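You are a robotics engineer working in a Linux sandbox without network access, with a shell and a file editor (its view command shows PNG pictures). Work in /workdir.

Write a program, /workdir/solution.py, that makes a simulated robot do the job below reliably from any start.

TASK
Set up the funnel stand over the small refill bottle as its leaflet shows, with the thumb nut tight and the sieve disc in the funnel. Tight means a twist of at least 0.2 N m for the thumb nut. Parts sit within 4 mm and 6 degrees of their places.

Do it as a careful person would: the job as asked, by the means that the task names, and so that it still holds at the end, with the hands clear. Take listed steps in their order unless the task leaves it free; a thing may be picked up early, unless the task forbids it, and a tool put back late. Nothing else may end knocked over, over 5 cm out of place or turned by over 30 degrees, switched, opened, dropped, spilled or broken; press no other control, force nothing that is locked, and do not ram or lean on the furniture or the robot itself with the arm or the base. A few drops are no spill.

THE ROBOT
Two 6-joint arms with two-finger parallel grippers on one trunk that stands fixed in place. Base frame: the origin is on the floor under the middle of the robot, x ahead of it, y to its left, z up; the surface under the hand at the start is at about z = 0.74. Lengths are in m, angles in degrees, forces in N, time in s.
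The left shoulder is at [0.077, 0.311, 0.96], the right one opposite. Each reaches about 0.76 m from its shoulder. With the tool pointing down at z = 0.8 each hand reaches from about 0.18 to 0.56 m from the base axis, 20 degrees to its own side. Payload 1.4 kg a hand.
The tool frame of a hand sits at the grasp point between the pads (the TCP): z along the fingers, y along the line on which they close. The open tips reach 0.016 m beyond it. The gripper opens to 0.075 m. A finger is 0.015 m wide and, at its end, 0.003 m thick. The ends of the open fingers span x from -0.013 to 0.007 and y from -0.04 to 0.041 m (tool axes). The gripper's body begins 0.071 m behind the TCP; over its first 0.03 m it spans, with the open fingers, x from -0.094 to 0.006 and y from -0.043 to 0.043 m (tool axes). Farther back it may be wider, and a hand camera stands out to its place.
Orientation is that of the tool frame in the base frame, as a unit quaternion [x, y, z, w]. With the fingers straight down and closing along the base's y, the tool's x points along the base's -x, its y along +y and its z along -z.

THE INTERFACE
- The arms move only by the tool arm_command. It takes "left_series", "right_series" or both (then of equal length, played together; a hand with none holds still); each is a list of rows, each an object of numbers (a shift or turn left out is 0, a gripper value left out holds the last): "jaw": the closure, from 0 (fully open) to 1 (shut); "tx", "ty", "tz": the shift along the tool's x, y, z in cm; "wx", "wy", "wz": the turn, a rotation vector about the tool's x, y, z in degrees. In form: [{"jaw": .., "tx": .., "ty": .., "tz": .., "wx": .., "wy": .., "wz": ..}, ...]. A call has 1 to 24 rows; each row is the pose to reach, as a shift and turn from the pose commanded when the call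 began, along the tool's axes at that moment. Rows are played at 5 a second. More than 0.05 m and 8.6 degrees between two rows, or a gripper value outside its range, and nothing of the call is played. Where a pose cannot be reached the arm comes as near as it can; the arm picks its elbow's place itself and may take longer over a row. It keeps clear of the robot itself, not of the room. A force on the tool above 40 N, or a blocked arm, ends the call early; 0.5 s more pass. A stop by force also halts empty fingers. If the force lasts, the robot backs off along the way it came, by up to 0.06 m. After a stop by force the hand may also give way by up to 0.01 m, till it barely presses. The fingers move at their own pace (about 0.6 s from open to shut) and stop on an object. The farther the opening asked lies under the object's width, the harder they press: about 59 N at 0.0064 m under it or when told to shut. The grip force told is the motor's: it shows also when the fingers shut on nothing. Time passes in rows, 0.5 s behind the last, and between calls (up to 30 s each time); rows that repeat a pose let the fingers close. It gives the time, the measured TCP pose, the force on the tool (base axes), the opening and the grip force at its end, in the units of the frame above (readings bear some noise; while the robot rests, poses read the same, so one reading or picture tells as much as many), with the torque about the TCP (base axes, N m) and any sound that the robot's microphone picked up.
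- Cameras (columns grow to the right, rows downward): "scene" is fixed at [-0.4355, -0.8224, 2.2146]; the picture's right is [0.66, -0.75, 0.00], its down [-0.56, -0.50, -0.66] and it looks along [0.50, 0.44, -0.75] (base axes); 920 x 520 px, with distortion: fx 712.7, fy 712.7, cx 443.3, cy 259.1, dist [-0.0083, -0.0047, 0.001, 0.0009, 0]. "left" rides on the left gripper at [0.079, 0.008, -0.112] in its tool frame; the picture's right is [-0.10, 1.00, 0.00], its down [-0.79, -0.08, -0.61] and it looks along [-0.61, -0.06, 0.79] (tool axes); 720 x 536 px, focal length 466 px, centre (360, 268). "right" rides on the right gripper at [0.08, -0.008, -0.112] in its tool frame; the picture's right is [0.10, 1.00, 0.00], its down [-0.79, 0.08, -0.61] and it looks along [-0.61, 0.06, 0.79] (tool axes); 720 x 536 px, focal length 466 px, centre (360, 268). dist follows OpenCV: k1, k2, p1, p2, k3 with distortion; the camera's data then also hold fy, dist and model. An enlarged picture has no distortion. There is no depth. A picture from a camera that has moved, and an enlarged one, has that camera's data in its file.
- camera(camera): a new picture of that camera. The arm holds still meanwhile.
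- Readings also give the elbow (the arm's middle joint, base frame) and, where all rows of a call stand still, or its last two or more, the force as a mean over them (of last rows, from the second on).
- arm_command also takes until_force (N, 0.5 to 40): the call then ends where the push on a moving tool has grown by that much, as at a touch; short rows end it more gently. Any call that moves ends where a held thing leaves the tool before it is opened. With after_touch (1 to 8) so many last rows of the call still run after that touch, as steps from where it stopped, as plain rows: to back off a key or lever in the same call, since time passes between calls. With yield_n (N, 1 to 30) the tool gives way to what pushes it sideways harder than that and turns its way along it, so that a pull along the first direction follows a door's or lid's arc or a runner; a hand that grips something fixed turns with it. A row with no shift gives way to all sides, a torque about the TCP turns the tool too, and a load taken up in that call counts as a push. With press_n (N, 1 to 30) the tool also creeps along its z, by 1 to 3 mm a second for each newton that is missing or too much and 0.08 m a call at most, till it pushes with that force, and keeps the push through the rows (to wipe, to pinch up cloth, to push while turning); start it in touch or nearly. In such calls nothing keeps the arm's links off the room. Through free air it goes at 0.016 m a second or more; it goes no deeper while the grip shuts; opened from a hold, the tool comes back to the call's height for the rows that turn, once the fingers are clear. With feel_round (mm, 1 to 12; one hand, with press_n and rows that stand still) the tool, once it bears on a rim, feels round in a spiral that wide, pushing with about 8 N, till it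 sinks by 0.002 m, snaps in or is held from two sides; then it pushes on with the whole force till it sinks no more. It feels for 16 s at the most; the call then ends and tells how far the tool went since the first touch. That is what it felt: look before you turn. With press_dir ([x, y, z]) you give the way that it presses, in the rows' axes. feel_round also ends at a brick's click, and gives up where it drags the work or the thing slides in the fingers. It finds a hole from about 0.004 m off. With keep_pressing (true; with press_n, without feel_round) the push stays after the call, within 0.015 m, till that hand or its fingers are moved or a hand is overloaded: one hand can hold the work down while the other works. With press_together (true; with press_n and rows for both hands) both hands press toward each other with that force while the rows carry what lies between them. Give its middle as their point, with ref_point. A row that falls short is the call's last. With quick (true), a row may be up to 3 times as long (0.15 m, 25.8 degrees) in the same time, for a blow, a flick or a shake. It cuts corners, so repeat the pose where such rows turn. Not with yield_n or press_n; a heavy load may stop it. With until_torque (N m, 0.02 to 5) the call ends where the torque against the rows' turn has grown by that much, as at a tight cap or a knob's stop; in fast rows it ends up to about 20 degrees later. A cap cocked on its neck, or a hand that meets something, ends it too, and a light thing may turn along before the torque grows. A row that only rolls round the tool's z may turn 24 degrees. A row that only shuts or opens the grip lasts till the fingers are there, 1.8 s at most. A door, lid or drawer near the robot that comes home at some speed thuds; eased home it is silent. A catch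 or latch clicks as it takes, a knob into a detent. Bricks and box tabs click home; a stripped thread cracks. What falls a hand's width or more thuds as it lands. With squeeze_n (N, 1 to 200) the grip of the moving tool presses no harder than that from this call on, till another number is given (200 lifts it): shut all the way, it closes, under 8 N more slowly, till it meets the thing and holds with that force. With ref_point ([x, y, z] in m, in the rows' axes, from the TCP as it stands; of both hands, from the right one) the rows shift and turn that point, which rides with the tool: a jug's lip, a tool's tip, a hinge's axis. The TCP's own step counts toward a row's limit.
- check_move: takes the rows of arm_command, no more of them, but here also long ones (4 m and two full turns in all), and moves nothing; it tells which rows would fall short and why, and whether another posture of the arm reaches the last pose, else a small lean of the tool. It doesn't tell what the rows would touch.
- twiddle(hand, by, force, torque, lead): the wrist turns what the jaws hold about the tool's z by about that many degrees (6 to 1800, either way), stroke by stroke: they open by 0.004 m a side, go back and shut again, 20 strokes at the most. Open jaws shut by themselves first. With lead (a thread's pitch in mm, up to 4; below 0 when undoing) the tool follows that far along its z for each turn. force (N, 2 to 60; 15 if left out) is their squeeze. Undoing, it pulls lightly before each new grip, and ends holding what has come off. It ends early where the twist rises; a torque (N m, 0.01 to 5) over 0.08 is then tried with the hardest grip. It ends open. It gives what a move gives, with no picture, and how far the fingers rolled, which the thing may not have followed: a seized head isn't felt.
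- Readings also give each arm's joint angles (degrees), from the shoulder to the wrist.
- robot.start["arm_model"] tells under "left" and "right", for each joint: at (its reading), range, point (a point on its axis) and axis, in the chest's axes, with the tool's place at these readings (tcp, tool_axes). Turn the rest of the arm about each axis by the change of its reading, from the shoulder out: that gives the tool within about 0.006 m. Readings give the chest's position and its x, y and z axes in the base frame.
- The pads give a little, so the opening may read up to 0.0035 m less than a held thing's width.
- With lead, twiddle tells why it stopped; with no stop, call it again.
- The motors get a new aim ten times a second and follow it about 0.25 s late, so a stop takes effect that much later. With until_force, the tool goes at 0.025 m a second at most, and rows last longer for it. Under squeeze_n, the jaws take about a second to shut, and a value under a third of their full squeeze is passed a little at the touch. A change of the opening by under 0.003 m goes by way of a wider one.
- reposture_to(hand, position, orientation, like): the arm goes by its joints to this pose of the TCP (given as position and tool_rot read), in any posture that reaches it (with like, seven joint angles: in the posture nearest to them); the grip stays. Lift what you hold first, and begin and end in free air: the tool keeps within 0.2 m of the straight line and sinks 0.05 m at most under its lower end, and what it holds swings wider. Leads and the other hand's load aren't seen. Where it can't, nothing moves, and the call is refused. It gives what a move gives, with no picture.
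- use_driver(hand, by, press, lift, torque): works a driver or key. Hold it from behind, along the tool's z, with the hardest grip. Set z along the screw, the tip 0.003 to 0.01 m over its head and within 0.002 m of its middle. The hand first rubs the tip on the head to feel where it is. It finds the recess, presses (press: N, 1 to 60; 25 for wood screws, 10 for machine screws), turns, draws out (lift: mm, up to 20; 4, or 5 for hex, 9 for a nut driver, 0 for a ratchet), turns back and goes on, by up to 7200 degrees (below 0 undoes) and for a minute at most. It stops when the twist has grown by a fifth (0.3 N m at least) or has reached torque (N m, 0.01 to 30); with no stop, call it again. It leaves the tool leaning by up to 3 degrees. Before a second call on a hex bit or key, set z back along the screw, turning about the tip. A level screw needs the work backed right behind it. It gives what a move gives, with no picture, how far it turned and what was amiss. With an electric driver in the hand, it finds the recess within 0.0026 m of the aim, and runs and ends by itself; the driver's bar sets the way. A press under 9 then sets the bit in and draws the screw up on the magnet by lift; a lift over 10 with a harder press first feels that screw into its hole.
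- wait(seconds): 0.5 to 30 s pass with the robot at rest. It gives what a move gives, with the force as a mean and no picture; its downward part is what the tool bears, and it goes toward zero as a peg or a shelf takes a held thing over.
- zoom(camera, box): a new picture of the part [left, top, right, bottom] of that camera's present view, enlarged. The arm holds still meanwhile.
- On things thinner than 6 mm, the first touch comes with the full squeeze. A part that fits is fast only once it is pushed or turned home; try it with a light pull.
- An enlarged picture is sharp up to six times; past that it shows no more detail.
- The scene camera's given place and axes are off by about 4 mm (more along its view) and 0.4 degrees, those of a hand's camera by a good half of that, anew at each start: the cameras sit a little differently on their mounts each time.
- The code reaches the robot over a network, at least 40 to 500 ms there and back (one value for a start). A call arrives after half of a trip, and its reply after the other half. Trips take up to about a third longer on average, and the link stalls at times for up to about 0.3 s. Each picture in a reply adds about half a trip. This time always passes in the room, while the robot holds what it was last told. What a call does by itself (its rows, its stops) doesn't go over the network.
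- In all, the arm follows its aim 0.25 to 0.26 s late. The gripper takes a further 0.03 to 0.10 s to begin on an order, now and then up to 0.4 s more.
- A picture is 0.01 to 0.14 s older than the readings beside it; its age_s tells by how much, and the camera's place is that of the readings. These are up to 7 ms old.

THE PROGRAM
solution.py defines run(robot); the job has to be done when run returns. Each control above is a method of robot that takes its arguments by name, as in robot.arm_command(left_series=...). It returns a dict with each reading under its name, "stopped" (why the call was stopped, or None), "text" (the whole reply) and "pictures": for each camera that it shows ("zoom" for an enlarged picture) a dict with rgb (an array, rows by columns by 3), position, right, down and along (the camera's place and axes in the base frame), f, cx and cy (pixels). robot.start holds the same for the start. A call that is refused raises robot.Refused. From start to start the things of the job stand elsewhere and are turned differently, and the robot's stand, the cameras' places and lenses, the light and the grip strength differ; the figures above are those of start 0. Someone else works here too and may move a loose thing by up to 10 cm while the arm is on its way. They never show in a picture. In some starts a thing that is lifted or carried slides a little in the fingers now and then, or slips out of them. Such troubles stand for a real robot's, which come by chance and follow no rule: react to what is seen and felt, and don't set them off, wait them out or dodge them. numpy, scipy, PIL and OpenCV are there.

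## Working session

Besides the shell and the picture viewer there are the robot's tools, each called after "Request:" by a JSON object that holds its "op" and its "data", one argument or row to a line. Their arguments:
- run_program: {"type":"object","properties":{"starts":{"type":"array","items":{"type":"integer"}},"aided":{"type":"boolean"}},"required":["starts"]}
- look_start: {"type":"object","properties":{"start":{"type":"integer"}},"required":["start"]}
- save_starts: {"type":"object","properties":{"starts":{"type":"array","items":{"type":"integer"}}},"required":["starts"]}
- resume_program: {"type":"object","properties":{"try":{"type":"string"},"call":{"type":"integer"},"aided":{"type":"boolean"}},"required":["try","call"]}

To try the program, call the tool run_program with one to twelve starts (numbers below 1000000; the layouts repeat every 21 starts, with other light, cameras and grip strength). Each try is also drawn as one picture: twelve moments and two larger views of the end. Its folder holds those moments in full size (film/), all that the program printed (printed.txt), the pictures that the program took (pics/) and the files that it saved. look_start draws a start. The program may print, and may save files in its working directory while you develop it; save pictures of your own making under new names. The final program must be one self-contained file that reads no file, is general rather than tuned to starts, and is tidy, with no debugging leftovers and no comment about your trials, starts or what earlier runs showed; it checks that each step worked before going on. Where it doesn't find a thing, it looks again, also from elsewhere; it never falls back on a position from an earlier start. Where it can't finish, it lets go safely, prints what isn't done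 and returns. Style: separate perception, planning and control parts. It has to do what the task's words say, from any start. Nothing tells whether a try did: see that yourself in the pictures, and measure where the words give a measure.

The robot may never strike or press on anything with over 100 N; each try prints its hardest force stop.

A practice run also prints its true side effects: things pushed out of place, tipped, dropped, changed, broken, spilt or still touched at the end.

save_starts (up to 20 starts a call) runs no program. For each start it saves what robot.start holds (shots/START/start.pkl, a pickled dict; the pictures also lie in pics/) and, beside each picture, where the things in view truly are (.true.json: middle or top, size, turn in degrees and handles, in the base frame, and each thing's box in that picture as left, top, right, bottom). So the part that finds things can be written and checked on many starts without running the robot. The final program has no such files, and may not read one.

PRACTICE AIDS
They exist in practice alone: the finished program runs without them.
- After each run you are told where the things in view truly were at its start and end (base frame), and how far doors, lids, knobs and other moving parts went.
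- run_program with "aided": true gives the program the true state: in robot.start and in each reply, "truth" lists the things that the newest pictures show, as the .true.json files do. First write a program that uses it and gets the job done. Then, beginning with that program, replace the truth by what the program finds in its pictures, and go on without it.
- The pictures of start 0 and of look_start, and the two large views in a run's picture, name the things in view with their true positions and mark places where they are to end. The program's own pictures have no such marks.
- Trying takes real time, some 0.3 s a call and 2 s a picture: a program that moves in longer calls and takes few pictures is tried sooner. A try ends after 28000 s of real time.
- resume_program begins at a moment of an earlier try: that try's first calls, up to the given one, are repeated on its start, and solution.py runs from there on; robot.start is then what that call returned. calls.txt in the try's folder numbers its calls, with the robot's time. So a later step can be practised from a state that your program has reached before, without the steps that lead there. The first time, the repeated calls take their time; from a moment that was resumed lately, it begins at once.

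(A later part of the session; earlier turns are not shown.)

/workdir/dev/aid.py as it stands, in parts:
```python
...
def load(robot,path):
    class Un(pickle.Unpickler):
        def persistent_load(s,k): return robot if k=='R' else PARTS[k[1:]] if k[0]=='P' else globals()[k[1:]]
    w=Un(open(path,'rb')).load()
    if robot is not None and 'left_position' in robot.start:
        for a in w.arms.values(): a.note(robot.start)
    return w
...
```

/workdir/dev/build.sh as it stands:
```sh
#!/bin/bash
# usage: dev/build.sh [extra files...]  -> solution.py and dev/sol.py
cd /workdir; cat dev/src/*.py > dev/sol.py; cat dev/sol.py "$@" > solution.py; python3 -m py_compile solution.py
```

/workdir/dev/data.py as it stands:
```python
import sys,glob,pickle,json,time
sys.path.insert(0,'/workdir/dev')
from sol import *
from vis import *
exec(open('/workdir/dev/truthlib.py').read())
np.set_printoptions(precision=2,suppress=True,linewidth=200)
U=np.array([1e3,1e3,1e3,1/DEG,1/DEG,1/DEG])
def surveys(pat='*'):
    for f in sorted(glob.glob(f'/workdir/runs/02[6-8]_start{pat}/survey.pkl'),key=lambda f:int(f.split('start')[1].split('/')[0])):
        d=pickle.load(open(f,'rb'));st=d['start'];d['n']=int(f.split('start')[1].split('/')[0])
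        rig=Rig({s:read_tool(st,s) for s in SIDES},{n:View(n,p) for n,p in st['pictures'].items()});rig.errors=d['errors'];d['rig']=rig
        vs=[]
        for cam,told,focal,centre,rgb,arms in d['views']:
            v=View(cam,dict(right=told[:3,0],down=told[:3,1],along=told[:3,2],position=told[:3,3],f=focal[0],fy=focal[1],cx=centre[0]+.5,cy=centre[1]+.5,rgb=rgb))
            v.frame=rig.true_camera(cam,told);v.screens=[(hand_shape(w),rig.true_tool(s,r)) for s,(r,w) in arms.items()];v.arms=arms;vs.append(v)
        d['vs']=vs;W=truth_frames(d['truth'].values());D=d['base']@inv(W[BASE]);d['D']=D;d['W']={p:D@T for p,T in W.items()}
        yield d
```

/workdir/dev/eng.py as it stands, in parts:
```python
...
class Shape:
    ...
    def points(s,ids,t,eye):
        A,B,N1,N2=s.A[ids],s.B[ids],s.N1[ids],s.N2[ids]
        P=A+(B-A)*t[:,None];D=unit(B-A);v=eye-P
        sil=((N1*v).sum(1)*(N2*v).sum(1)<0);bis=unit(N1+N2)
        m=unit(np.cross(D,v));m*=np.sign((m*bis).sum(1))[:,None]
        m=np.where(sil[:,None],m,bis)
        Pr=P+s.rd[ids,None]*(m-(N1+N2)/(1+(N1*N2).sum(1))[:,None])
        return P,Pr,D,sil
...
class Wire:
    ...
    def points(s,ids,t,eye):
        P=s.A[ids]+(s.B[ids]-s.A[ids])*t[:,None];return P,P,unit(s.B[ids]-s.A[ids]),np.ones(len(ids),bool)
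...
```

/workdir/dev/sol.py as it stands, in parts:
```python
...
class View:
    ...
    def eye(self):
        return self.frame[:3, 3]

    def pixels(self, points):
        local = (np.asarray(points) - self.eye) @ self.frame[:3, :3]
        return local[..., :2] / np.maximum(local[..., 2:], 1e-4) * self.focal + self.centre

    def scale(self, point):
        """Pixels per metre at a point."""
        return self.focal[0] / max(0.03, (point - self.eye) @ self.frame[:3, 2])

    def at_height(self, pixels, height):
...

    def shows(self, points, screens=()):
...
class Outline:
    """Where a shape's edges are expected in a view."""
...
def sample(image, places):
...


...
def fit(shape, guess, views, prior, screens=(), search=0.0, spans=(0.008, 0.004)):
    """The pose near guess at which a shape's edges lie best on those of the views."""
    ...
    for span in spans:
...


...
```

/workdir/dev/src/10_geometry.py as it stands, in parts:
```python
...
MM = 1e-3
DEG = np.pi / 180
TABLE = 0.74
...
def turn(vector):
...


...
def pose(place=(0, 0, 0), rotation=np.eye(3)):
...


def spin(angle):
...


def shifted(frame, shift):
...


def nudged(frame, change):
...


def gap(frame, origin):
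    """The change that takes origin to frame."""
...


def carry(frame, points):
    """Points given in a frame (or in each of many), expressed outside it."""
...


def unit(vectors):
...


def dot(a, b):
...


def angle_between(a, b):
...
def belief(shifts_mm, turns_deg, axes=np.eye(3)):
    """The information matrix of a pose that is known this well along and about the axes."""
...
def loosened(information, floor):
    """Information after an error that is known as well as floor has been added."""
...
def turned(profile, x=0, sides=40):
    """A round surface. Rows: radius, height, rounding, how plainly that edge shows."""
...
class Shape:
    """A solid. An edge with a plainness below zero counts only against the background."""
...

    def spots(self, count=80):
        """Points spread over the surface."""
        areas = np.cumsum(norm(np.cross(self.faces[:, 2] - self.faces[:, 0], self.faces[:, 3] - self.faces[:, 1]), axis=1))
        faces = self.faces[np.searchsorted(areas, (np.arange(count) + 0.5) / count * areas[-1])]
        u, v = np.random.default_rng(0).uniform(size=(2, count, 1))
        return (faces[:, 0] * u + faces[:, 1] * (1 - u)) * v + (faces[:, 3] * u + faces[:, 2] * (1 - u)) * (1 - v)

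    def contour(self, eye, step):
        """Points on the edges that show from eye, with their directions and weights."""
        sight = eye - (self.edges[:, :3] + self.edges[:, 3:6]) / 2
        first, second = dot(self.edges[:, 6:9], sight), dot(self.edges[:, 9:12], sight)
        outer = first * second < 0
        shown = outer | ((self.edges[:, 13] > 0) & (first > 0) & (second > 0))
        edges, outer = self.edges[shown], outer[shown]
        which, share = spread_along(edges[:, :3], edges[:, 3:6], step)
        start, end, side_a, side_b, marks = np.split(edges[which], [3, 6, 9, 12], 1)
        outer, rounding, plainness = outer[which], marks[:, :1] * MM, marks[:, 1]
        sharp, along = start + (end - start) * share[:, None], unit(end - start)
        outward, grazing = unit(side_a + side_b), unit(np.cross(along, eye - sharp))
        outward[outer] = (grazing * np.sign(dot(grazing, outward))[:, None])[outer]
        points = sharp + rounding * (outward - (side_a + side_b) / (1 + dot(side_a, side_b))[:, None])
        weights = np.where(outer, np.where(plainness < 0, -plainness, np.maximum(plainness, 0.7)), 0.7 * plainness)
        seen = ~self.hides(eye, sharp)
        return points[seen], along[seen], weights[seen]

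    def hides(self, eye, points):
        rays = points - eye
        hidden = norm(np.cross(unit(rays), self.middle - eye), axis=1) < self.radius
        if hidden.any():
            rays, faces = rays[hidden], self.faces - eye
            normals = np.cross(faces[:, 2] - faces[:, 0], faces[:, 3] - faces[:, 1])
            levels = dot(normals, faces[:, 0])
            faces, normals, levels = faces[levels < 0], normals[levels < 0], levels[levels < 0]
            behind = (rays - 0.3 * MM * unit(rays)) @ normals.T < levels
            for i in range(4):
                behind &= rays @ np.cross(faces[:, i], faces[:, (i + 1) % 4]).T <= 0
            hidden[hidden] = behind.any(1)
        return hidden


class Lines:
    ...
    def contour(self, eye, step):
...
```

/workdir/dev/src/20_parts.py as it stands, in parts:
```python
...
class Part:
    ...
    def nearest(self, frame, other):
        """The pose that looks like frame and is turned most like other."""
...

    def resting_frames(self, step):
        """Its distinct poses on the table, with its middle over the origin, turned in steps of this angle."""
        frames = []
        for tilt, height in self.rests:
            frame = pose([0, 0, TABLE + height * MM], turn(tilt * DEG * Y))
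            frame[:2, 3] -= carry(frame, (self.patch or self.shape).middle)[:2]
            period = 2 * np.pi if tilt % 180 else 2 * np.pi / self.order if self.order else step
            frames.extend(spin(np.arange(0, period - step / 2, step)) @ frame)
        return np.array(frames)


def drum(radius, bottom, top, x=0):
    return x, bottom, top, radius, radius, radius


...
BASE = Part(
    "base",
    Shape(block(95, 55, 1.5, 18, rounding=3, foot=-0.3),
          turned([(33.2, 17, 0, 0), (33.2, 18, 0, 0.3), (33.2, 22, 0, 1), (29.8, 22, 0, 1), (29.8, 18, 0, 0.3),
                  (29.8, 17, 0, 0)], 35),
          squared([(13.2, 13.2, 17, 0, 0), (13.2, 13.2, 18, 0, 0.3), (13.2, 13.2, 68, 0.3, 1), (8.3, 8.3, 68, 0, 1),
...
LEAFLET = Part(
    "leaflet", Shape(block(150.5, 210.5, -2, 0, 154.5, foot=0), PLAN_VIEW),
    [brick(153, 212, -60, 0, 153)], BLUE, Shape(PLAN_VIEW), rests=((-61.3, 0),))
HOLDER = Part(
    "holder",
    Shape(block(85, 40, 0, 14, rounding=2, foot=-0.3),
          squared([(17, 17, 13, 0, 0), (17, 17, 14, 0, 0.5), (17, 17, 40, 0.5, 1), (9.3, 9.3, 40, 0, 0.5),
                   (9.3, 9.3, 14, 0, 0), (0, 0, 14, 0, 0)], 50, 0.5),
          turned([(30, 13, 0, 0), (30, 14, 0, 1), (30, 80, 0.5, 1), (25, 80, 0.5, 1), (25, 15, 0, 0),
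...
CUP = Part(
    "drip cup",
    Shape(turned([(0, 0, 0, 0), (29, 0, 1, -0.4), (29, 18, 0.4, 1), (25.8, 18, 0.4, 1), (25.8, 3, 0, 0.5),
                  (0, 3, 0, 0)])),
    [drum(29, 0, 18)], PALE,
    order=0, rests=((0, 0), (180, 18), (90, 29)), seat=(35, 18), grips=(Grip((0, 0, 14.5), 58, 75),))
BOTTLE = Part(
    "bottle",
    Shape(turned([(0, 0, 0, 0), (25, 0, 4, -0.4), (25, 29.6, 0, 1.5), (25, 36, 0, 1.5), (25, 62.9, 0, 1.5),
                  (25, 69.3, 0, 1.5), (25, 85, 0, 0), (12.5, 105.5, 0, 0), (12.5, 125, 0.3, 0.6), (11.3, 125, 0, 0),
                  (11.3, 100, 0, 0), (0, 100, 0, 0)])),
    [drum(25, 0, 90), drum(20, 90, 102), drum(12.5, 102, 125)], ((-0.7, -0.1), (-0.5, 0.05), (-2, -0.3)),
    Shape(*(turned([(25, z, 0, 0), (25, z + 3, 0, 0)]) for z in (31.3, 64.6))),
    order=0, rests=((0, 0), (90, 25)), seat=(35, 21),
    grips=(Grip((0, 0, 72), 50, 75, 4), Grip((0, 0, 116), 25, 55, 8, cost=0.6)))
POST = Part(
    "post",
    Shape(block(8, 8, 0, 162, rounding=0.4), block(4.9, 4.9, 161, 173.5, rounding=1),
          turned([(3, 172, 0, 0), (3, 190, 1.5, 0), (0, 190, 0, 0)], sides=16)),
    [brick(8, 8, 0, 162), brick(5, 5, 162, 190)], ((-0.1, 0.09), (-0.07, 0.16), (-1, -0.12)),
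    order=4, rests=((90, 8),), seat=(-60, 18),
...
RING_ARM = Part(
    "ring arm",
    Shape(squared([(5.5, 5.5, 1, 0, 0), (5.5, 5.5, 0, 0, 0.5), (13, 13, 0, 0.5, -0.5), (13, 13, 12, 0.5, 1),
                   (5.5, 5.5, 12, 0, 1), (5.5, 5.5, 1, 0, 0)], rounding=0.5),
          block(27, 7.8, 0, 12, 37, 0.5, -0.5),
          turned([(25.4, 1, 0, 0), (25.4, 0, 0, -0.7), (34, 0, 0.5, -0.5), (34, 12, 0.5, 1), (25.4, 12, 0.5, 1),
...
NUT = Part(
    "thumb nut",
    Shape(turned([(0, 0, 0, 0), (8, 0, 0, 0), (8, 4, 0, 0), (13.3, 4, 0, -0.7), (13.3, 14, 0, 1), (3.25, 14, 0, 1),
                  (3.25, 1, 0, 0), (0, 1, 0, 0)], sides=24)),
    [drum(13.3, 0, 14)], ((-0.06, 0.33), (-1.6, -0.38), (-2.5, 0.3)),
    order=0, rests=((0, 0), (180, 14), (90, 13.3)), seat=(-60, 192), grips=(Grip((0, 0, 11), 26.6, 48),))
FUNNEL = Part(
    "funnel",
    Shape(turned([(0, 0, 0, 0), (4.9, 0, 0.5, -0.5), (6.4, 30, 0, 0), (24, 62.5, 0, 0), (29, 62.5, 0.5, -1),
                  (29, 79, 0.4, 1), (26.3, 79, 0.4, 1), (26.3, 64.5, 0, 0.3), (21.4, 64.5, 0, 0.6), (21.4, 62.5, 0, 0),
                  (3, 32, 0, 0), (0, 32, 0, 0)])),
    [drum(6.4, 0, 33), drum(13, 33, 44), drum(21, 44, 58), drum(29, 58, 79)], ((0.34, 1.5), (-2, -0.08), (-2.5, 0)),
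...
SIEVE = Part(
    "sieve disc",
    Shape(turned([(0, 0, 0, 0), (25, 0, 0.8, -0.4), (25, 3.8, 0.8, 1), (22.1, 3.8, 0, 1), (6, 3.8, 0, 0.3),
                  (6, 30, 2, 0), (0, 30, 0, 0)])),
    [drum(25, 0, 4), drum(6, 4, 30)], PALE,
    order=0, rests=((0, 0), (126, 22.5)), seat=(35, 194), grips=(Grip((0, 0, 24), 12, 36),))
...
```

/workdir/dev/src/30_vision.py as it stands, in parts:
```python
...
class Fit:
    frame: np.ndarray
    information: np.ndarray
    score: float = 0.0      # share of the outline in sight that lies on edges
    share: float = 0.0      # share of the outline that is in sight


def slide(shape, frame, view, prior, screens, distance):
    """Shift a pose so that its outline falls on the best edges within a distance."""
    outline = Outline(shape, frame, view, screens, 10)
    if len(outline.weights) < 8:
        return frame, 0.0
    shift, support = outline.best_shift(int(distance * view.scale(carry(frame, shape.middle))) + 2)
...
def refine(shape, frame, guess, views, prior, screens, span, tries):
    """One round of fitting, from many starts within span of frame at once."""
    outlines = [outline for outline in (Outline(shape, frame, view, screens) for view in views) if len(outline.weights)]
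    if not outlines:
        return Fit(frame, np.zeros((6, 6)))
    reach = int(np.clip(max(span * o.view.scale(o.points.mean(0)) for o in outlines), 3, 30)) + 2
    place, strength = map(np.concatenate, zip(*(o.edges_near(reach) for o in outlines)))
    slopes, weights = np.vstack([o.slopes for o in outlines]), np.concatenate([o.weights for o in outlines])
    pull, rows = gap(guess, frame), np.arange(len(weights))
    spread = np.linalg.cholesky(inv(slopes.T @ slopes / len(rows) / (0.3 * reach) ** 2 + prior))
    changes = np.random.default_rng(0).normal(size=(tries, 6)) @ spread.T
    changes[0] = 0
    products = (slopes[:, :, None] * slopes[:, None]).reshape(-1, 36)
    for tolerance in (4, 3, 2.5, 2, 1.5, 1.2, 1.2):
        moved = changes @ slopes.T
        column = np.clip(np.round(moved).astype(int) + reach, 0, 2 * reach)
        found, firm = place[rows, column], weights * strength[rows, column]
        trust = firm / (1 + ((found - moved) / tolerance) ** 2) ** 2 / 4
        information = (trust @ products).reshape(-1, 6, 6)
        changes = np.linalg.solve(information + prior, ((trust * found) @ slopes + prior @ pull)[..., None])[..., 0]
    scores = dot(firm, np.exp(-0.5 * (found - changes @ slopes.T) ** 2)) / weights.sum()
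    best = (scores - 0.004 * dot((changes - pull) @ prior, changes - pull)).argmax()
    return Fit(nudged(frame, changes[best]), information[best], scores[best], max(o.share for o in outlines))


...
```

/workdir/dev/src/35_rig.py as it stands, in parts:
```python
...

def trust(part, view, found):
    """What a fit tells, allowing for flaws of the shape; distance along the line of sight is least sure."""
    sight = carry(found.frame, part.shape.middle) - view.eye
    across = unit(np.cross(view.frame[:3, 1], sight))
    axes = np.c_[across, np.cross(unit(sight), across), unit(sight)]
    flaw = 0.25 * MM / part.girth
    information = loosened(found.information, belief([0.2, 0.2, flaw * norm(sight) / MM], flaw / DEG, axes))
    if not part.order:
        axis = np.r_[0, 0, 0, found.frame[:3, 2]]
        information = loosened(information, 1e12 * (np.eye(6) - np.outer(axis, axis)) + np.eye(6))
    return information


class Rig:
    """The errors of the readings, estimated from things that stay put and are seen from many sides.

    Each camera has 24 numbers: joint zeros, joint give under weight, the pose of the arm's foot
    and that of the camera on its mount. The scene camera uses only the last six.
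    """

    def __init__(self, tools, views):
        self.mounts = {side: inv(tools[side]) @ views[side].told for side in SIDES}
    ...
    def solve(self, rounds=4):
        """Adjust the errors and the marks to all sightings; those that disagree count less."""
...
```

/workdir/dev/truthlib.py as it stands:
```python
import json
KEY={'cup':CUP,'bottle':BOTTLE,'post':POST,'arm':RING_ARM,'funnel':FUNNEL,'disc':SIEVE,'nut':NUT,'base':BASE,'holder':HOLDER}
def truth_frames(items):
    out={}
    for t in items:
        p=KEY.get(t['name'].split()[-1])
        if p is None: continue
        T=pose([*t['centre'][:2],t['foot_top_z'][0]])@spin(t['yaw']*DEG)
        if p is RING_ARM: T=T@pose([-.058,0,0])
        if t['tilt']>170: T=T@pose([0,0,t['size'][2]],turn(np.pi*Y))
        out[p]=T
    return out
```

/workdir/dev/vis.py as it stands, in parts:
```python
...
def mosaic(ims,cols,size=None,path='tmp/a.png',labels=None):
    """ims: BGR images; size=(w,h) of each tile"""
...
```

```bash
cd /workdir; python3 - <<'E'
p='dev/src/10_geometry.py';s=open(p).read()
a=s.index('    def spots(self');b=s.index('    def contour(self, eye, step):\n        """Points on the edges that show')
s=s[:a]+'''    def facing(self, eye):
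        """The faces that are turned toward eye, as seen from there, and their normals."""
        faces = self.faces - eye
        normals = np.cross(faces[:, 2] - faces[:, 0], faces[:, 3] - faces[:, 1])
        front = dot(normals, faces[:, 0]) < 0
        return faces[front], normals[front]

'''+s[b:]
s=s.replace('''            rays, faces = rays[hidden], self.faces - eye
            normals = np.cross(faces[:, 2] - faces[:, 0], faces[:, 3] - faces[:, 1])
            levels = dot(normals, faces[:, 0])
            faces, normals, levels = faces[levels < 0], normals[levels < 0], levels[levels < 0]
            behind = (rays - 0.3 * MM * unit(rays)) @ normals.T < levels
''','''            rays, (faces, normals) = rays[hidden], self.facing(eye)
            behind = (rays - 0.3 * MM * unit(rays)) @ normals.T < dot(normals, faces[:, 0])
''')
open(p,'w').write(s)
p='dev/src/20_parts.py';s=open(p).read()
a=s.index('    def resting_frames');b=s.index('def drum(')
s=s[:a]+'''    def lying(self, rest, step):
        """Its distinct poses in one way of resting, in turns of step, with its coloured middle over the origin."""
        tilt, height = rest
        frame = pose([0, 0, TABLE + height * MM], turn(tilt * DEG * Y))
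        frame[:2, 3] -= carry(frame, (self.patch or self.shape).middle)[:2]
        period = 2 * np.pi if tilt % 180 else 2 * np.pi / self.order if self.order else step
        return spin(np.arange(0, period - step / 2, step)) @ frame


'''+s[b:]
s=s.replace('''((-0.7, -0.1), (-0.5, 0.05), (-2, -0.3)),
    Shape(*(turned([(25, z, 0, 0), (25, z + 3, 0, 0)]) for z in (31.3, 64.6))),
''','''((-0.7, -0.018), (-0.5, 0.22), (-1.5, -0.1)),
''')
open(p,'w').write(s)
E
cat > dev/src/32_finding.py <<'E'


# ======================================================================================
# Perception: finding things on the table by colour and form
# ======================================================================================

def table_grid(step, far=0.74):
    x, y = np.meshgrid(np.arange(0.17, far, step), np.arange(-0.68, 0.5, step))
    return np.dstack([x, y, np.full(x.shape, TABLE)])


WORK_AREA = table_grid(0.04).reshape(-1, 3)
ON_TABLE = belief([10, 10, 3], [1, 1, 8])


def colour_map(view, colour, points, screens):
    """Which points of a grid show a colour. The table is the reference, so the light does not matter."""
    table = table_grid(0.015).reshape(-1, 3)
    table = table[view.shows(table)]
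    if len(table) < 20:
        return np.zeros(points.shape[:2], np.float32)
    table = np.log(sample(view.soft, view.pixels(table)[None])[0])
    table = np.median(table[table.sum(1) >= np.median(table.sum(1))], 0)
    red, green, blue = np.moveaxis(np.log(sample(view.soft, view.pixels(points))) - table, -1, 0)
    mask = cv2.inRange(np.dstack([red - green, blue - green, (red + green + blue) / 3]), *zip(*colour)) > 0
    mask[mask] = view.shows(points[mask], screens)
    return mask.astype(np.float32)


def shadow(shape, frame, eye, centre, step, half):
    """The part of a level grid around centre that a shape covers, as seen from eye."""
    rays = shape.facing(carry(inv(frame), eye))[0] @ frame[:3, :3].T
    corners = (eye - centre + rays * (centre[2] - eye[2]) / rays[..., 2:])[..., :2] / step + half
    image = np.zeros((2 * half + 1, 2 * half + 1), np.uint8)
    for quad in (corners * 16).astype(np.int32):
        cv2.fillConvexPoly(image, quad, 1, shift=4)
    return image.astype(np.float32)


def suspects(part, view, screens):
    """Resting poses at which a view has the part's colour in the part's form, each with its likeness."""
    patch = part.patch or part.shape
    step = patch.radius / 16
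    rise = carry(part.lying(part.rests[0], np.pi)[0], patch.middle)[2] - TABLE
    grid = table_grid(step, 0.9) + rise * Z
    mask = colour_map(view, part.colour, grid, screens)
    blobs = cv2.GaussianBlur(mask, (0, 0), 7) - cv2.GaussianBlur(mask, (0, 0), 14)
    peaks = np.argwhere((blobs == cv2.dilate(blobs, np.ones((21, 21)))) & (blobs > 0.04))
    mask, found = np.pad(mask, 38), []
    for row, column in sorted(peaks, key=lambda peak: -blobs[tuple(peak)])[:5]:
        window, centre = mask[row:row + 77, column:column + 77], grid[row, column]
        for rest in part.rests:
            frames = shifted(part.lying(rest, 10 * DEG), centre * [1, 1, 0])
            matches = np.array([cv2.matchTemplate(window, shadow(patch, frame, view.eye, centre, step, 24),
                                                  cv2.TM_CCOEFF_NORMED) for frame in frames])
            for _ in range(min(2, len(frames))):
                i, y, x = np.unravel_index(matches.argmax(), matches.shape)
                found.append((matches[i, y, x], shifted(frames[i], np.array([x - 14, y - 14, 0]) * step)))
                matches[np.arange(i - 6, i + 7) % len(frames)] = -1
    return [(likeness, frame) for likeness, frame in found if likeness > 0.4]


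def evidence(part, frame, views, screens, prior):
    """How much the views speak for the part being at about this pose (below 0: against), and the best fit."""
    fits = [fit(part.shape, frame, [view], prior, screens, 0.012, (0.005,)) for view in views
            if Outline(part.shape, frame, view, screens, 20).share > 0.25]
    return sum(found.share * (found.score - 0.5) for found in fits)


def locate(part, views, screens, prior=ON_TABLE):
    """Where a part lies on the table, going by all these views; None if they do not show it."""
    ranked = [(likeness, frame, view) for view in views for likeness, frame in suspects(part, view, screens)]
    fits = [fit(part.shape, frame, [view], prior, screens, 0.008)
            for _, frame, view in sorted(ranked, key=lambda suspect: -suspect[0])[:10]]
    fits = sorted((found for found in fits if found.score > 0.5 and found.share > 0.25),
                  key=lambda found: -found.score * found.share ** 0.25)[:4]
    support = [evidence(part, found.frame, views, screens, prior) for found in fits]
    return fits[np.argmax(support)].frame if max(support, default=0) > 0.12 else None
E
dev/build.sh; cat > tmp/t33.py <<'E'
import sys;sys.path.insert(0,'/workdir/dev')
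from data import *
ORDER=[BASE,LEAFLET,HOLDER,BOTTLE,FUNNEL,RING_ARM,NUT,CUP,SIEVE]
res=[]
for d in surveys(sys.argv[1]):
    t=d['truth']['leaflet'];W=d['W'];W[LEAFLET]=d['D']@pose([*t['centre'][:2],TABLE])@spin((t['yaw']+90)*DEG)@pose([-.0945,0,0],turn(-61.3*DEG*Y))
    for vi,v in enumerate(d['vs'][:9]):
        for k,p in enumerate(ORDER):
            if p not in W: continue
            sc=[(q.shape,W[q]) for q in ORDER[:k] if q in W]
            t0=time.time();S=sorted(suspects(p,v,sc),key=lambda s:-s[0])[:3];dt=time.time()-t0
            share=Outline(p.shape,W[p],v,[(q.shape,W[q]) for q in W if q is not p]).share
            out=[]
            for l,T in S:
                f=fit(p.shape,T,[v],ON_TABLE,sc,.008);out.append((l,f.score,f.share,gap(p.nearest(f.frame,W[p]),W[p])*U))
            res.append((d['n'],vi,p.name,share,out,dt))
pickle.dump(res,open(f'/workdir/tmp/det{sys.argv[2]}.pkl','wb'))
E
cat > tmp/t34.py <<'E'
import pickle,numpy as np,sys
np.set_printoptions(precision=2,suppress=True,linewidth=200)
R=pickle.load(open('/workdir/tmp/det1.pkl','rb'))+pickle.load(open('/workdir/tmp/det2.pkl','rb'))
for name in dict.fromkeys(r[2] for r in R):
  for scene in (0,1):
    rs=[r for r in R if r[2]==name and (r[1]==0)==scene];ok=lambda o:np.linalg.norm(o[3][:3])<(35 if scene else 20) and np.linalg.norm(o[3][3:])<12
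    good=[max((o for o in r[4] if ok(o)),key=lambda o:o[1]) for r in rs if any(map(ok,r[4]))];bad=[(o,r) for r in rs for o in r[4] if not ok(o) and o[2]>.25];miss=[r for r in rs if not any(map(ok,r[4])) and r[3]>(.7 if name!='leaflet' else .45)]
    print(name,'scene'*scene,'t %.2f'%np.mean([r[5] for r in rs]),'good',len(good),'like',np.percentile([o[0] for o in good] or [0],[10,50]),'edge',np.percentile([o[1] for o in good] or [0],[0,10,50]),'miss',[(r[0],r[1]) for r in miss][:8])
    if not scene:
      for o,r in sorted(bad,key=lambda b:-b[0][0]*b[0][1])[:3]: print('      bad',r[0],r[1],np.array(o[:3]),o[3].round())
E
export OMP_NUM_THREADS=1 OPENBLAS_NUM_THREADS=1; (python3 tmp/t33.py '4*' 1 & python3 tmp/t33.py '5*' 2; wait); python3 tmp/t34.py
```

```text
base  t 0.04 good 81 like [0.67 0.82] edge [0.51 0.69 0.74] miss [(47, 4)]
      bad 47 8 [0.94 0.49 1.  ] [ -0.  -1.  -0.   1.   0. 180.]
      bad 59 8 [0.91 0.5  1.  ] [ -1.  -1.   0.   1.   0. 180.]
      bad 48 3 [0.87 0.52 0.83] [ -0.  -4.   2.  -0.   0. 180.]
base scene t 0.06 good 10 like [0.71 0.83] edge [0.65 0.66 0.69] miss [(42, 0)]
leaflet  t 0.05 good 46 like [0.63 0.71] edge [0.35 0.7  0.89] miss [(42, 5), (43, 7), (46, 4), (51, 4), (55, 4), (58, 7)]
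      bad 42 2 [0.83 0.53 0.32] [-222.   67.    0.    0.   -0.    1.]
      bad 44 5 [0.77 0.5  0.37] [-193.  -43.   -0.    0.   -0.    4.]
      bad 48 4 [0.82 0.46 0.37] [-242.   59.   -1.    0.   -0.    1.]
leaflet scene t 0.07 good 14 like [0.68 0.7 ] edge [0.4  0.46 0.86] miss [(59, 0)]
holder  t 0.01 good 42 like [0.66 0.77] edge [0.47 0.71 0.81] miss []
      bad 48 1 [0.48 0.69 0.27] [  4.   1.   2.  -0.  -0. 179.]
      bad 48 1 [0.45 0.69 0.27] [  4.   1.   2.  -0.  -0. 179.]
      bad 53 5 [0.61 0.48 0.3 ] [ 16. -21.  -0.  -0.   0. -24.]
holder scene t 0.02 good 11 like [0.57 0.76] edge [0.53 0.54 0.68] miss [(51, 0)]
bottle  t 0.13 good 40 like [0.78 0.85] edge [0.72 0.76 0.83] miss [(44, 4), (46, 3), (47, 5), (49, 5), (51, 4), (51, 5), (51, 7), (53, 5)]
      bad 45 1 [0.89 0.42 1.  ] [423. 327.  21.  57.  70.  -0.]
      bad 58 5 [0.84 0.42 0.56] [-28. -26.  27. -63.  64.  -0.]
      bad 50 8 [0.89 0.37 1.  ] [-11.  18.  25.  84.  32.  -0.]
bottle scene t 0.15 good 8 like [0.71 0.8 ] edge [0.71 0.73 0.77] miss [(43, 0), (45, 0), (46, 0), (48, 0), (51, 0), (59, 0)]
funnel  t 0.03 good 47 like [0.78 0.91] edge [0.48 0.75 0.86] miss [(43, 2), (48, 8), (55, 8)]
      bad 46 1 [0.88 0.7  1.  ] [-9.  6.  5. 34. 60.  0.]
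      bad 44 2 [0.85 0.7  0.67] [-12.  -1.   4. -20.  66.  -0.]
      bad 48 8 [0.9  0.64 0.75] [  7.  26. -12.  -0.  -0.  -0.]
funnel scene t 0.04 good 11 like [0.86 0.88] edge [0.56 0.63 0.74] miss [(59, 0)]
ring arm  t 0.07 good 40 like [0.55 0.74] edge [0.64 0.76 0.82] miss []
      bad 46 6 [0.53 0.89 0.41] [-95.  39.  -0.   0.  -0.  63.]
      bad 44 8 [0.52 0.8  0.65] [-90. 166.   2.  -0.  -0. 165.]
      bad 58 2 [0.57 0.73 0.72] [ -2. 177.   2.   0.  -0. 140.]
ring arm scene t 0.12 good 7 like [0.62 0.75] edge [0.59 0.69 0.78] miss [(44, 0), (45, 0), (50, 0), (51, 0), (53, 0), (59, 0)]
thumb nut  t 0.12 good 21 like [0.88 0.9 ] edge [0.73 0.79 0.86] miss [(42, 2), (45, 4), (45, 7), (46, 4), (46, 5), (46, 6), (46, 8), (47, 1)]
      bad 53 7 [0.93 0.79 1.  ] [ -1.  -6.  15. 175. -42.  -0.]
      bad 43 7 [0.94 0.72 1.  ] [  6.  -1.  15.  87. 157.  -0.]
      bad 53 7 [0.93 0.73 1.  ] [-4. 17. 13. 89. 13. -0.]
thumb nut scene t 0.13 good 2 like [0.88 0.9 ] edge [0.9  0.9  0.91] miss [(42, 0), (43, 0), (44, 0), (45, 0), (46, 0), (47, 0), (49, 0), (50, 0)]
drip cup  t 0.16 good 36 like [0.73 0.83] edge [0.64 0.69 0.82] miss [(42, 5), (44, 7), (46, 3), (47, 5), (47, 7), (48, 7), (50, 5), (51, 3)]
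      bad 47 6 [0.95 0.88 1.  ] [  -1.    1.   18. -170.  -58.   -0.]
      bad 48 6 [0.84 0.96 0.47] [ -2.  -0.  18. 175. -42.   0.]
      bad 49 8 [0.8  0.97 0.65] [ -1.  -1.  18.  57. 171.  -0.]
drip cup scene t 0.19 good 7 like [0.81 0.88] edge [0.66 0.68 0.72] miss [(42, 0), (46, 0), (47, 0), (50, 0), (51, 0)]
sieve disc  t 0.16 good 52 like [0.85 0.9 ] edge [0.67 0.7  0.78] miss [(50, 5), (55, 5), (59, 6)]
      bad 47 8 [0.88 0.93 0.88] [-113.  168.   23.  116.   48.   -0.]
      bad 45 6 [0.93 0.81 0.97] [-105.  185.   23. -126.    0.    0.]
      bad 46 6 [0.95 0.79 0.97] [-113.  117.   23. -107.  -66.   -0.]
sieve disc scene t 0.19 good 14 like [0.88 0.94] edge [0.53 0.6  0.69] miss []
```

```bash
cd /workdir; python3 - <<'E'
p='dev/src/30_vision.py';s=open(p).read()
s=s.replace('''    share: float = 0.0      # share of the outline that is in sight
''','''    share: float = 0.0      # share of the outline that is in sight
    length: float = 0.0     # how many points of it are in sight

    @property
    def evidence(self):
        """How much the fit speaks for its pose; below 0, it speaks against it."""
        return self.length * (self.score - 0.45)
''')
s=s.replace("scores[best], max(o.share for o in outlines))","scores[best], max(o.share for o in outlines), weights.sum())")
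open(p,'w').write(s)
p='dev/src/32_finding.py';s=open(p).read()
a=s.index('def evidence(')
s=s[:a]+'''def usualness(part, frame):
    """1 for a pose that is tilted as the part's first way of resting is, and less for others."""
    return 1 if abs(angle_between(frame[:3, 2], Z) - abs(part.rests[0][0]) * DEG) < 20 * DEG else 0.85


def locate(part, views, screens, prior=ON_TABLE):
    """Where a part lies on the table, going by all these views; None if they do not show it."""
    ranked = [(likeness * usualness(part, frame), frame, view)
              for view in views for likeness, frame in suspects(part, view, screens)]
    fits = [fit(part.shape, frame, [view], prior, screens, 0.008)
            for _, frame, view in sorted(ranked, key=lambda suspect: -suspect[0])[:14]]
    frames = []
    for found in sorted(fits, key=lambda found: -found.evidence):
        changes = [gap(part.nearest(frame, found.frame), found.frame) for frame in frames]
        if found.score > 0.5 and all(norm(change[:3]) > 0.012 or norm(change[3:]) > 10 * DEG for change in changes):
            frames.append(found.frame)
    best, most = None, 0
    for frame in frames[:4]:
        fits = [fit(part.shape, frame, [view], prior, screens, 0.012, (0.005,)) for view in views
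                if Outline(part.shape, frame, view, screens, 20).share > 0.25]
        evidence = sum(found.evidence for found in fits)
        convincing = evidence > 0.13 * sum(found.length for found in fits) and sum(found.share for found in fits) > 0.45
        if convincing and evidence * usualness(part, frame) > most:
            best, most = frame, evidence * usualness(part, frame)
    return best
'''
open(p,'w').write(s)
E
dev/build.sh; cat > tmp/t36.py <<'E'
import sys;sys.path.insert(0,'/workdir/dev')
from data import *
ORDER=[BASE,LEAFLET,HOLDER,BOTTLE,FUNNEL,RING_ARM,NUT,CUP,SIEVE]
for d in surveys(sys.argv[1]):
    t=d['truth']['leaflet'];W=d['W'];W[LEAFLET]=d['D']@pose([*t['centre'][:2],TABLE])@spin((t['yaw']+90)*DEG)@pose([-.0945,0,0],turn(-61.3*DEG*Y))
    F={};o=[];t0=time.time()
    for p in ORDER:
        T=locate(p,d['vs'][:int(sys.argv[2])],[(q.shape,T) for q,T in F.items()])
        if T is None: o.append(p.name.upper()+' NONE');continue
        F[p]=T
        if p is HOLDER: F[POST]=T@pose([.05,0,.014])
        e=gap(p.nearest(T,W[p]),W[p])*U;bad=norm(e[:3])>9 or norm(e[3:])>5
        o.append(f'{p.name.upper()} {e.round()}' if bad else f'{norm(e[:3]):.0f}/{norm(e[3:]):.0f}')
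    print(d['n'],'%.0fs'%(time.time()-t0),' '.join(o))
E
export OMP_NUM_THREADS=1 OPENBLAS_NUM_THREADS=1; (python3 tmp/t36.py '4*' 15 >tmp/o1 & python3 tmp/t36.py '5*' 15 >tmp/o2; wait); cat tmp/o1 tmp/o2
```

```text
42 21s 1/0 2/1 3/1 3/0 2/0 RING ARM [13. -4. -0. -0. -0. -0.] 2/0 DRIP CUP [ 17. -11.  -1.   0.  -0.  -0.] 3/0
43 16s 2/0 8/1 3/1 1/0 2/0 2/0 2/0 2/0 2/0
44 17s 1/0 1/1 2/0 2/0 FUNNEL [ 8. -9. -0. -0.  0. -0.] 7/1 THUMB NUT [ 7. -8.  0.  0. -0. -0.] 1/0 3/0
45 17s 1/0 4/1 7/1 1/0 3/0 3/1 THUMB NUT [ 9.  8.  0. -0.  0. -0.] 1/0 1/0
46 19s 0/0 6/0 HOLDER [17.  0. -2.  0. -0. -1.] BOTTLE NONE FUNNEL [17.  4. -1.  0. -0. -0.] 2/0 0/0 1/0 SIEVE DISC [15.  8. -1.  0. -0. -0.]
47 18s 1/0 2/0 2/0 1/0 1/0 3/0 1/0 2/0 2/0
48 18s 0/1 2/1 2/1 4/0 4/0 3/1 2/0 2/0 1/0
49 18s 3/0 3/1 5/1 1/0 2/0 1/0 7/0 2/0 4/0
50 20s 1/0 1/1 4/0 2/0 2/0 2/0 2/0 1/0 2/0
51 17s 1/0 1/1 3/0 BOTTLE NONE 1/0 6/0 1/0 3/0 5/0
52 17s 1/0 2/1 5/1 4/1 2/0 4/1 6/0 3/0 2/0
53 18s 1/0 0/1 HOLDER [-19.   3.   0.  -0.   0.  -1.] 3/0 4/0 7/0 2/0 1/0 SIEVE DISC [-15.  -2.  -0.  -0.   0.   0.]
55 17s 1/0 3/0 5/1 2/0 3/0 RING ARM [-7.  7. -1.  0.  0.  0.] 1/0 1/0 3/0
58 18s 1/0 2/0 3/1 2/0 3/0 2/1 2/0 DRIP CUP [ 13. -10.  -1.   0.  -0.  -0.] 2/0
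59 19s 1/0 2/0 2/1 1/0 2/0 2/1 0/0 DRIP CUP [15.  9. -0. -0.  0.  0.] 1/0
```

```bash
cd /workdir; cat > tmp/t37.py <<'E'
import sys;sys.path.insert(0,'/workdir/dev')
from data import *
ims=[];lab=[]
for n in ('46','51'):
  for d in surveys(n):
    T=d['W'][BOTTLE]
    for vi,v in enumerate(d['vs']):
        sh=Outline(BOTTLE.shape,T,v,[]).share
        if sh<.7: continue
        c=v.pixels(carry(T,BOTTLE.shape.middle));r=int(v.scale(T[:3,3])*.1)
        px=np.dstack(np.meshgrid(np.linspace(c[0]-r,c[0]+r,150),np.linspace(c[1]-r,c[1]+r,150)))
        m=colour_map(v,BOTTLE.colour,v.at_height(px,.8),[])
        ims.append(np.hstack([sample(v.rgb,px)[:,:,::-1],np.dstack([m*255]*3).astype(np.uint8)]));lab.append(f'{n} {vi}')
mosaic(ims,5,(300,150),'/workdir/tmp/a.png',lab)
E
python3 tmp/t37.py
```

```text
(no output)
```

View /workdir/tmp/a.png

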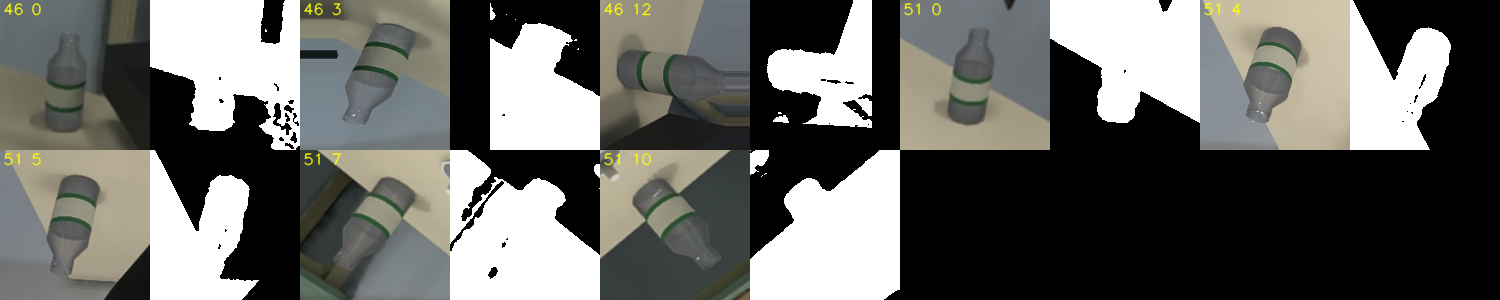

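```bash
cd /workdir; python3 - <<'E'
p='dev/src/20_parts.py';s=open(p).read()
s=s.replace('''((-0.7, -0.018), (-0.5, 0.22), (-1.5, -0.1)),
''','''((-0.7, -0.1), (-0.5, 0.04), (-2, -0.3)),
    Shape(*(turned([(25, z, 0, 0), (25, z + 6.4, 0, 0)]) for z in (29.6, 62.9))),
''')
open(p,'w').write(s)
p='dev/src/32_finding.py';s=open(p).read()
a=s.index('    best, most = None, 0')
s=s[:a]+'''    best, most = None, 0
    for frame in frames[:3]:
        fits = {view: fit(part.shape, frame, [view], prior, screens, 0.015, (0.005,)) for view in views
                if Outline(part.shape, frame, view, screens, 20).share > 0.25}
        evidence, length, share = np.reshape([(f.evidence, f.length, f.share) for f in fits.values()], (-1, 3)).sum(0)
        if evidence > 0.13 * length and share > 0.45 and evidence * usualness(part, frame) > most:
            most = evidence * usualness(part, frame)
            best = fused(part, frame, prior / 4, [(found.frame, loosened(trust(part, view, found), astray(view, frame)))
                                                  for view, found in fits.items() if found.score > 0.55])[0]
    return best
'''
open(p,'w').write(s)
p='dev/src/35_rig.py';s=open(p).read()
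a=s.index('def trust(');b=s.index('class Rig:')
tr=s[a:b];s=s[:a]+s[b:];open(p,'w').write(s)
p='dev/src/30_vision.py';s=open(p).read()
s+='\n\n'+tr+'''def astray(view, frame):
    """How well a view's own place is known, as it matters to a thing at this pose."""
    return belief(8 * norm(frame[:3, 3] - view.eye) * (2 if view.camera == "scene" else 1), 0.5)


def fused(part, guess, prior, sightings):
    """The pose that agrees best with a guess and with pairs of pose and information; and its information."""
    total = prior + sum(information for _, information in sightings)
    pull = sum((information @ gap(part.nearest(frame, guess), guess) for frame, information in sightings), np.zeros(6))
    return nudged(guess, np.linalg.solve(total, pull)), total
'''
open(p,'w').write(s)
E
dev/build.sh;export OMP_NUM_THREADS=1 OPENBLAS_NUM_THREADS=1; (python3 tmp/t36.py '4*' 15 >tmp/o1 & python3 tmp/t36.py '5*' 15 >tmp/o2; wait); cat tmp/o1 tmp/o2;  (python3 tmp/t36.py '4*' 7 >tmp/o1 & python3 tmp/t36.py '5*' 7 >tmp/o2; wait); cat tmp/o1 tmp/o2 | grep '[A-Z]'
```

```text
42 19s 1/0 2/0 3/1 3/0 3/0 2/0 3/0 8/0 4/0
43 16s 0/0 2/1 3/1 1/0 1/0 1/0 2/0 2/0 3/0
44 16s 1/0 1/0 2/1 2/0 2/0 2/0 3/0 1/0 3/0
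45 17s 0/0 3/1 4/1 1/0 4/1 4/1 1/0 1/0 2/0
46 22s 1/0 3/0 4/1 2/0 1/0 2/0 1/0 1/0 1/0
47 21s 1/0 2/1 2/1 1/0 1/0 2/0 2/0 1/0 4/0
48 27s 1/0 2/1 3/1 2/0 3/0 1/1 1/0 1/0 3/0
49 20s 0/0 3/1 4/0 1/0 2/0 2/0 2/0 1/0 2/0
50 17s 0/0 2/0 3/1 2/0 1/0 1/1 1/0 1/0 1/0
51 17s 1/0 1/0 3/0 4/0 1/0 2/0 1/0 2/0 3/0
52 16s 0/0 2/0 4/1 2/1 2/0 3/1 2/0 2/1 3/0
53 18s 1/0 2/0 3/0 1/0 3/0 4/0 2/0 1/0 4/0
55 19s 1/0 2/0 2/1 2/0 2/0 4/0 0/0 2/0 2/0
58 22s 0/0 2/0 3/1 1/0 1/0 2/0 1/0 3/0 3/0
59 28s 0/0 1/0 2/1 1/0 2/0 1/1 0/0 2/0 1/0
42 16s 3/0 2/1 2/0 5/0 2/0 3/0 3/0 DRIP CUP [ 9. -6. -1. -0. -0. -0.] 5/1
59 11s 1/0 0/0 2/1 1/0 1/0 RING ARM [-11.   4.   1.   0.  -0.   7.] 1/0 1/0 2/0
```

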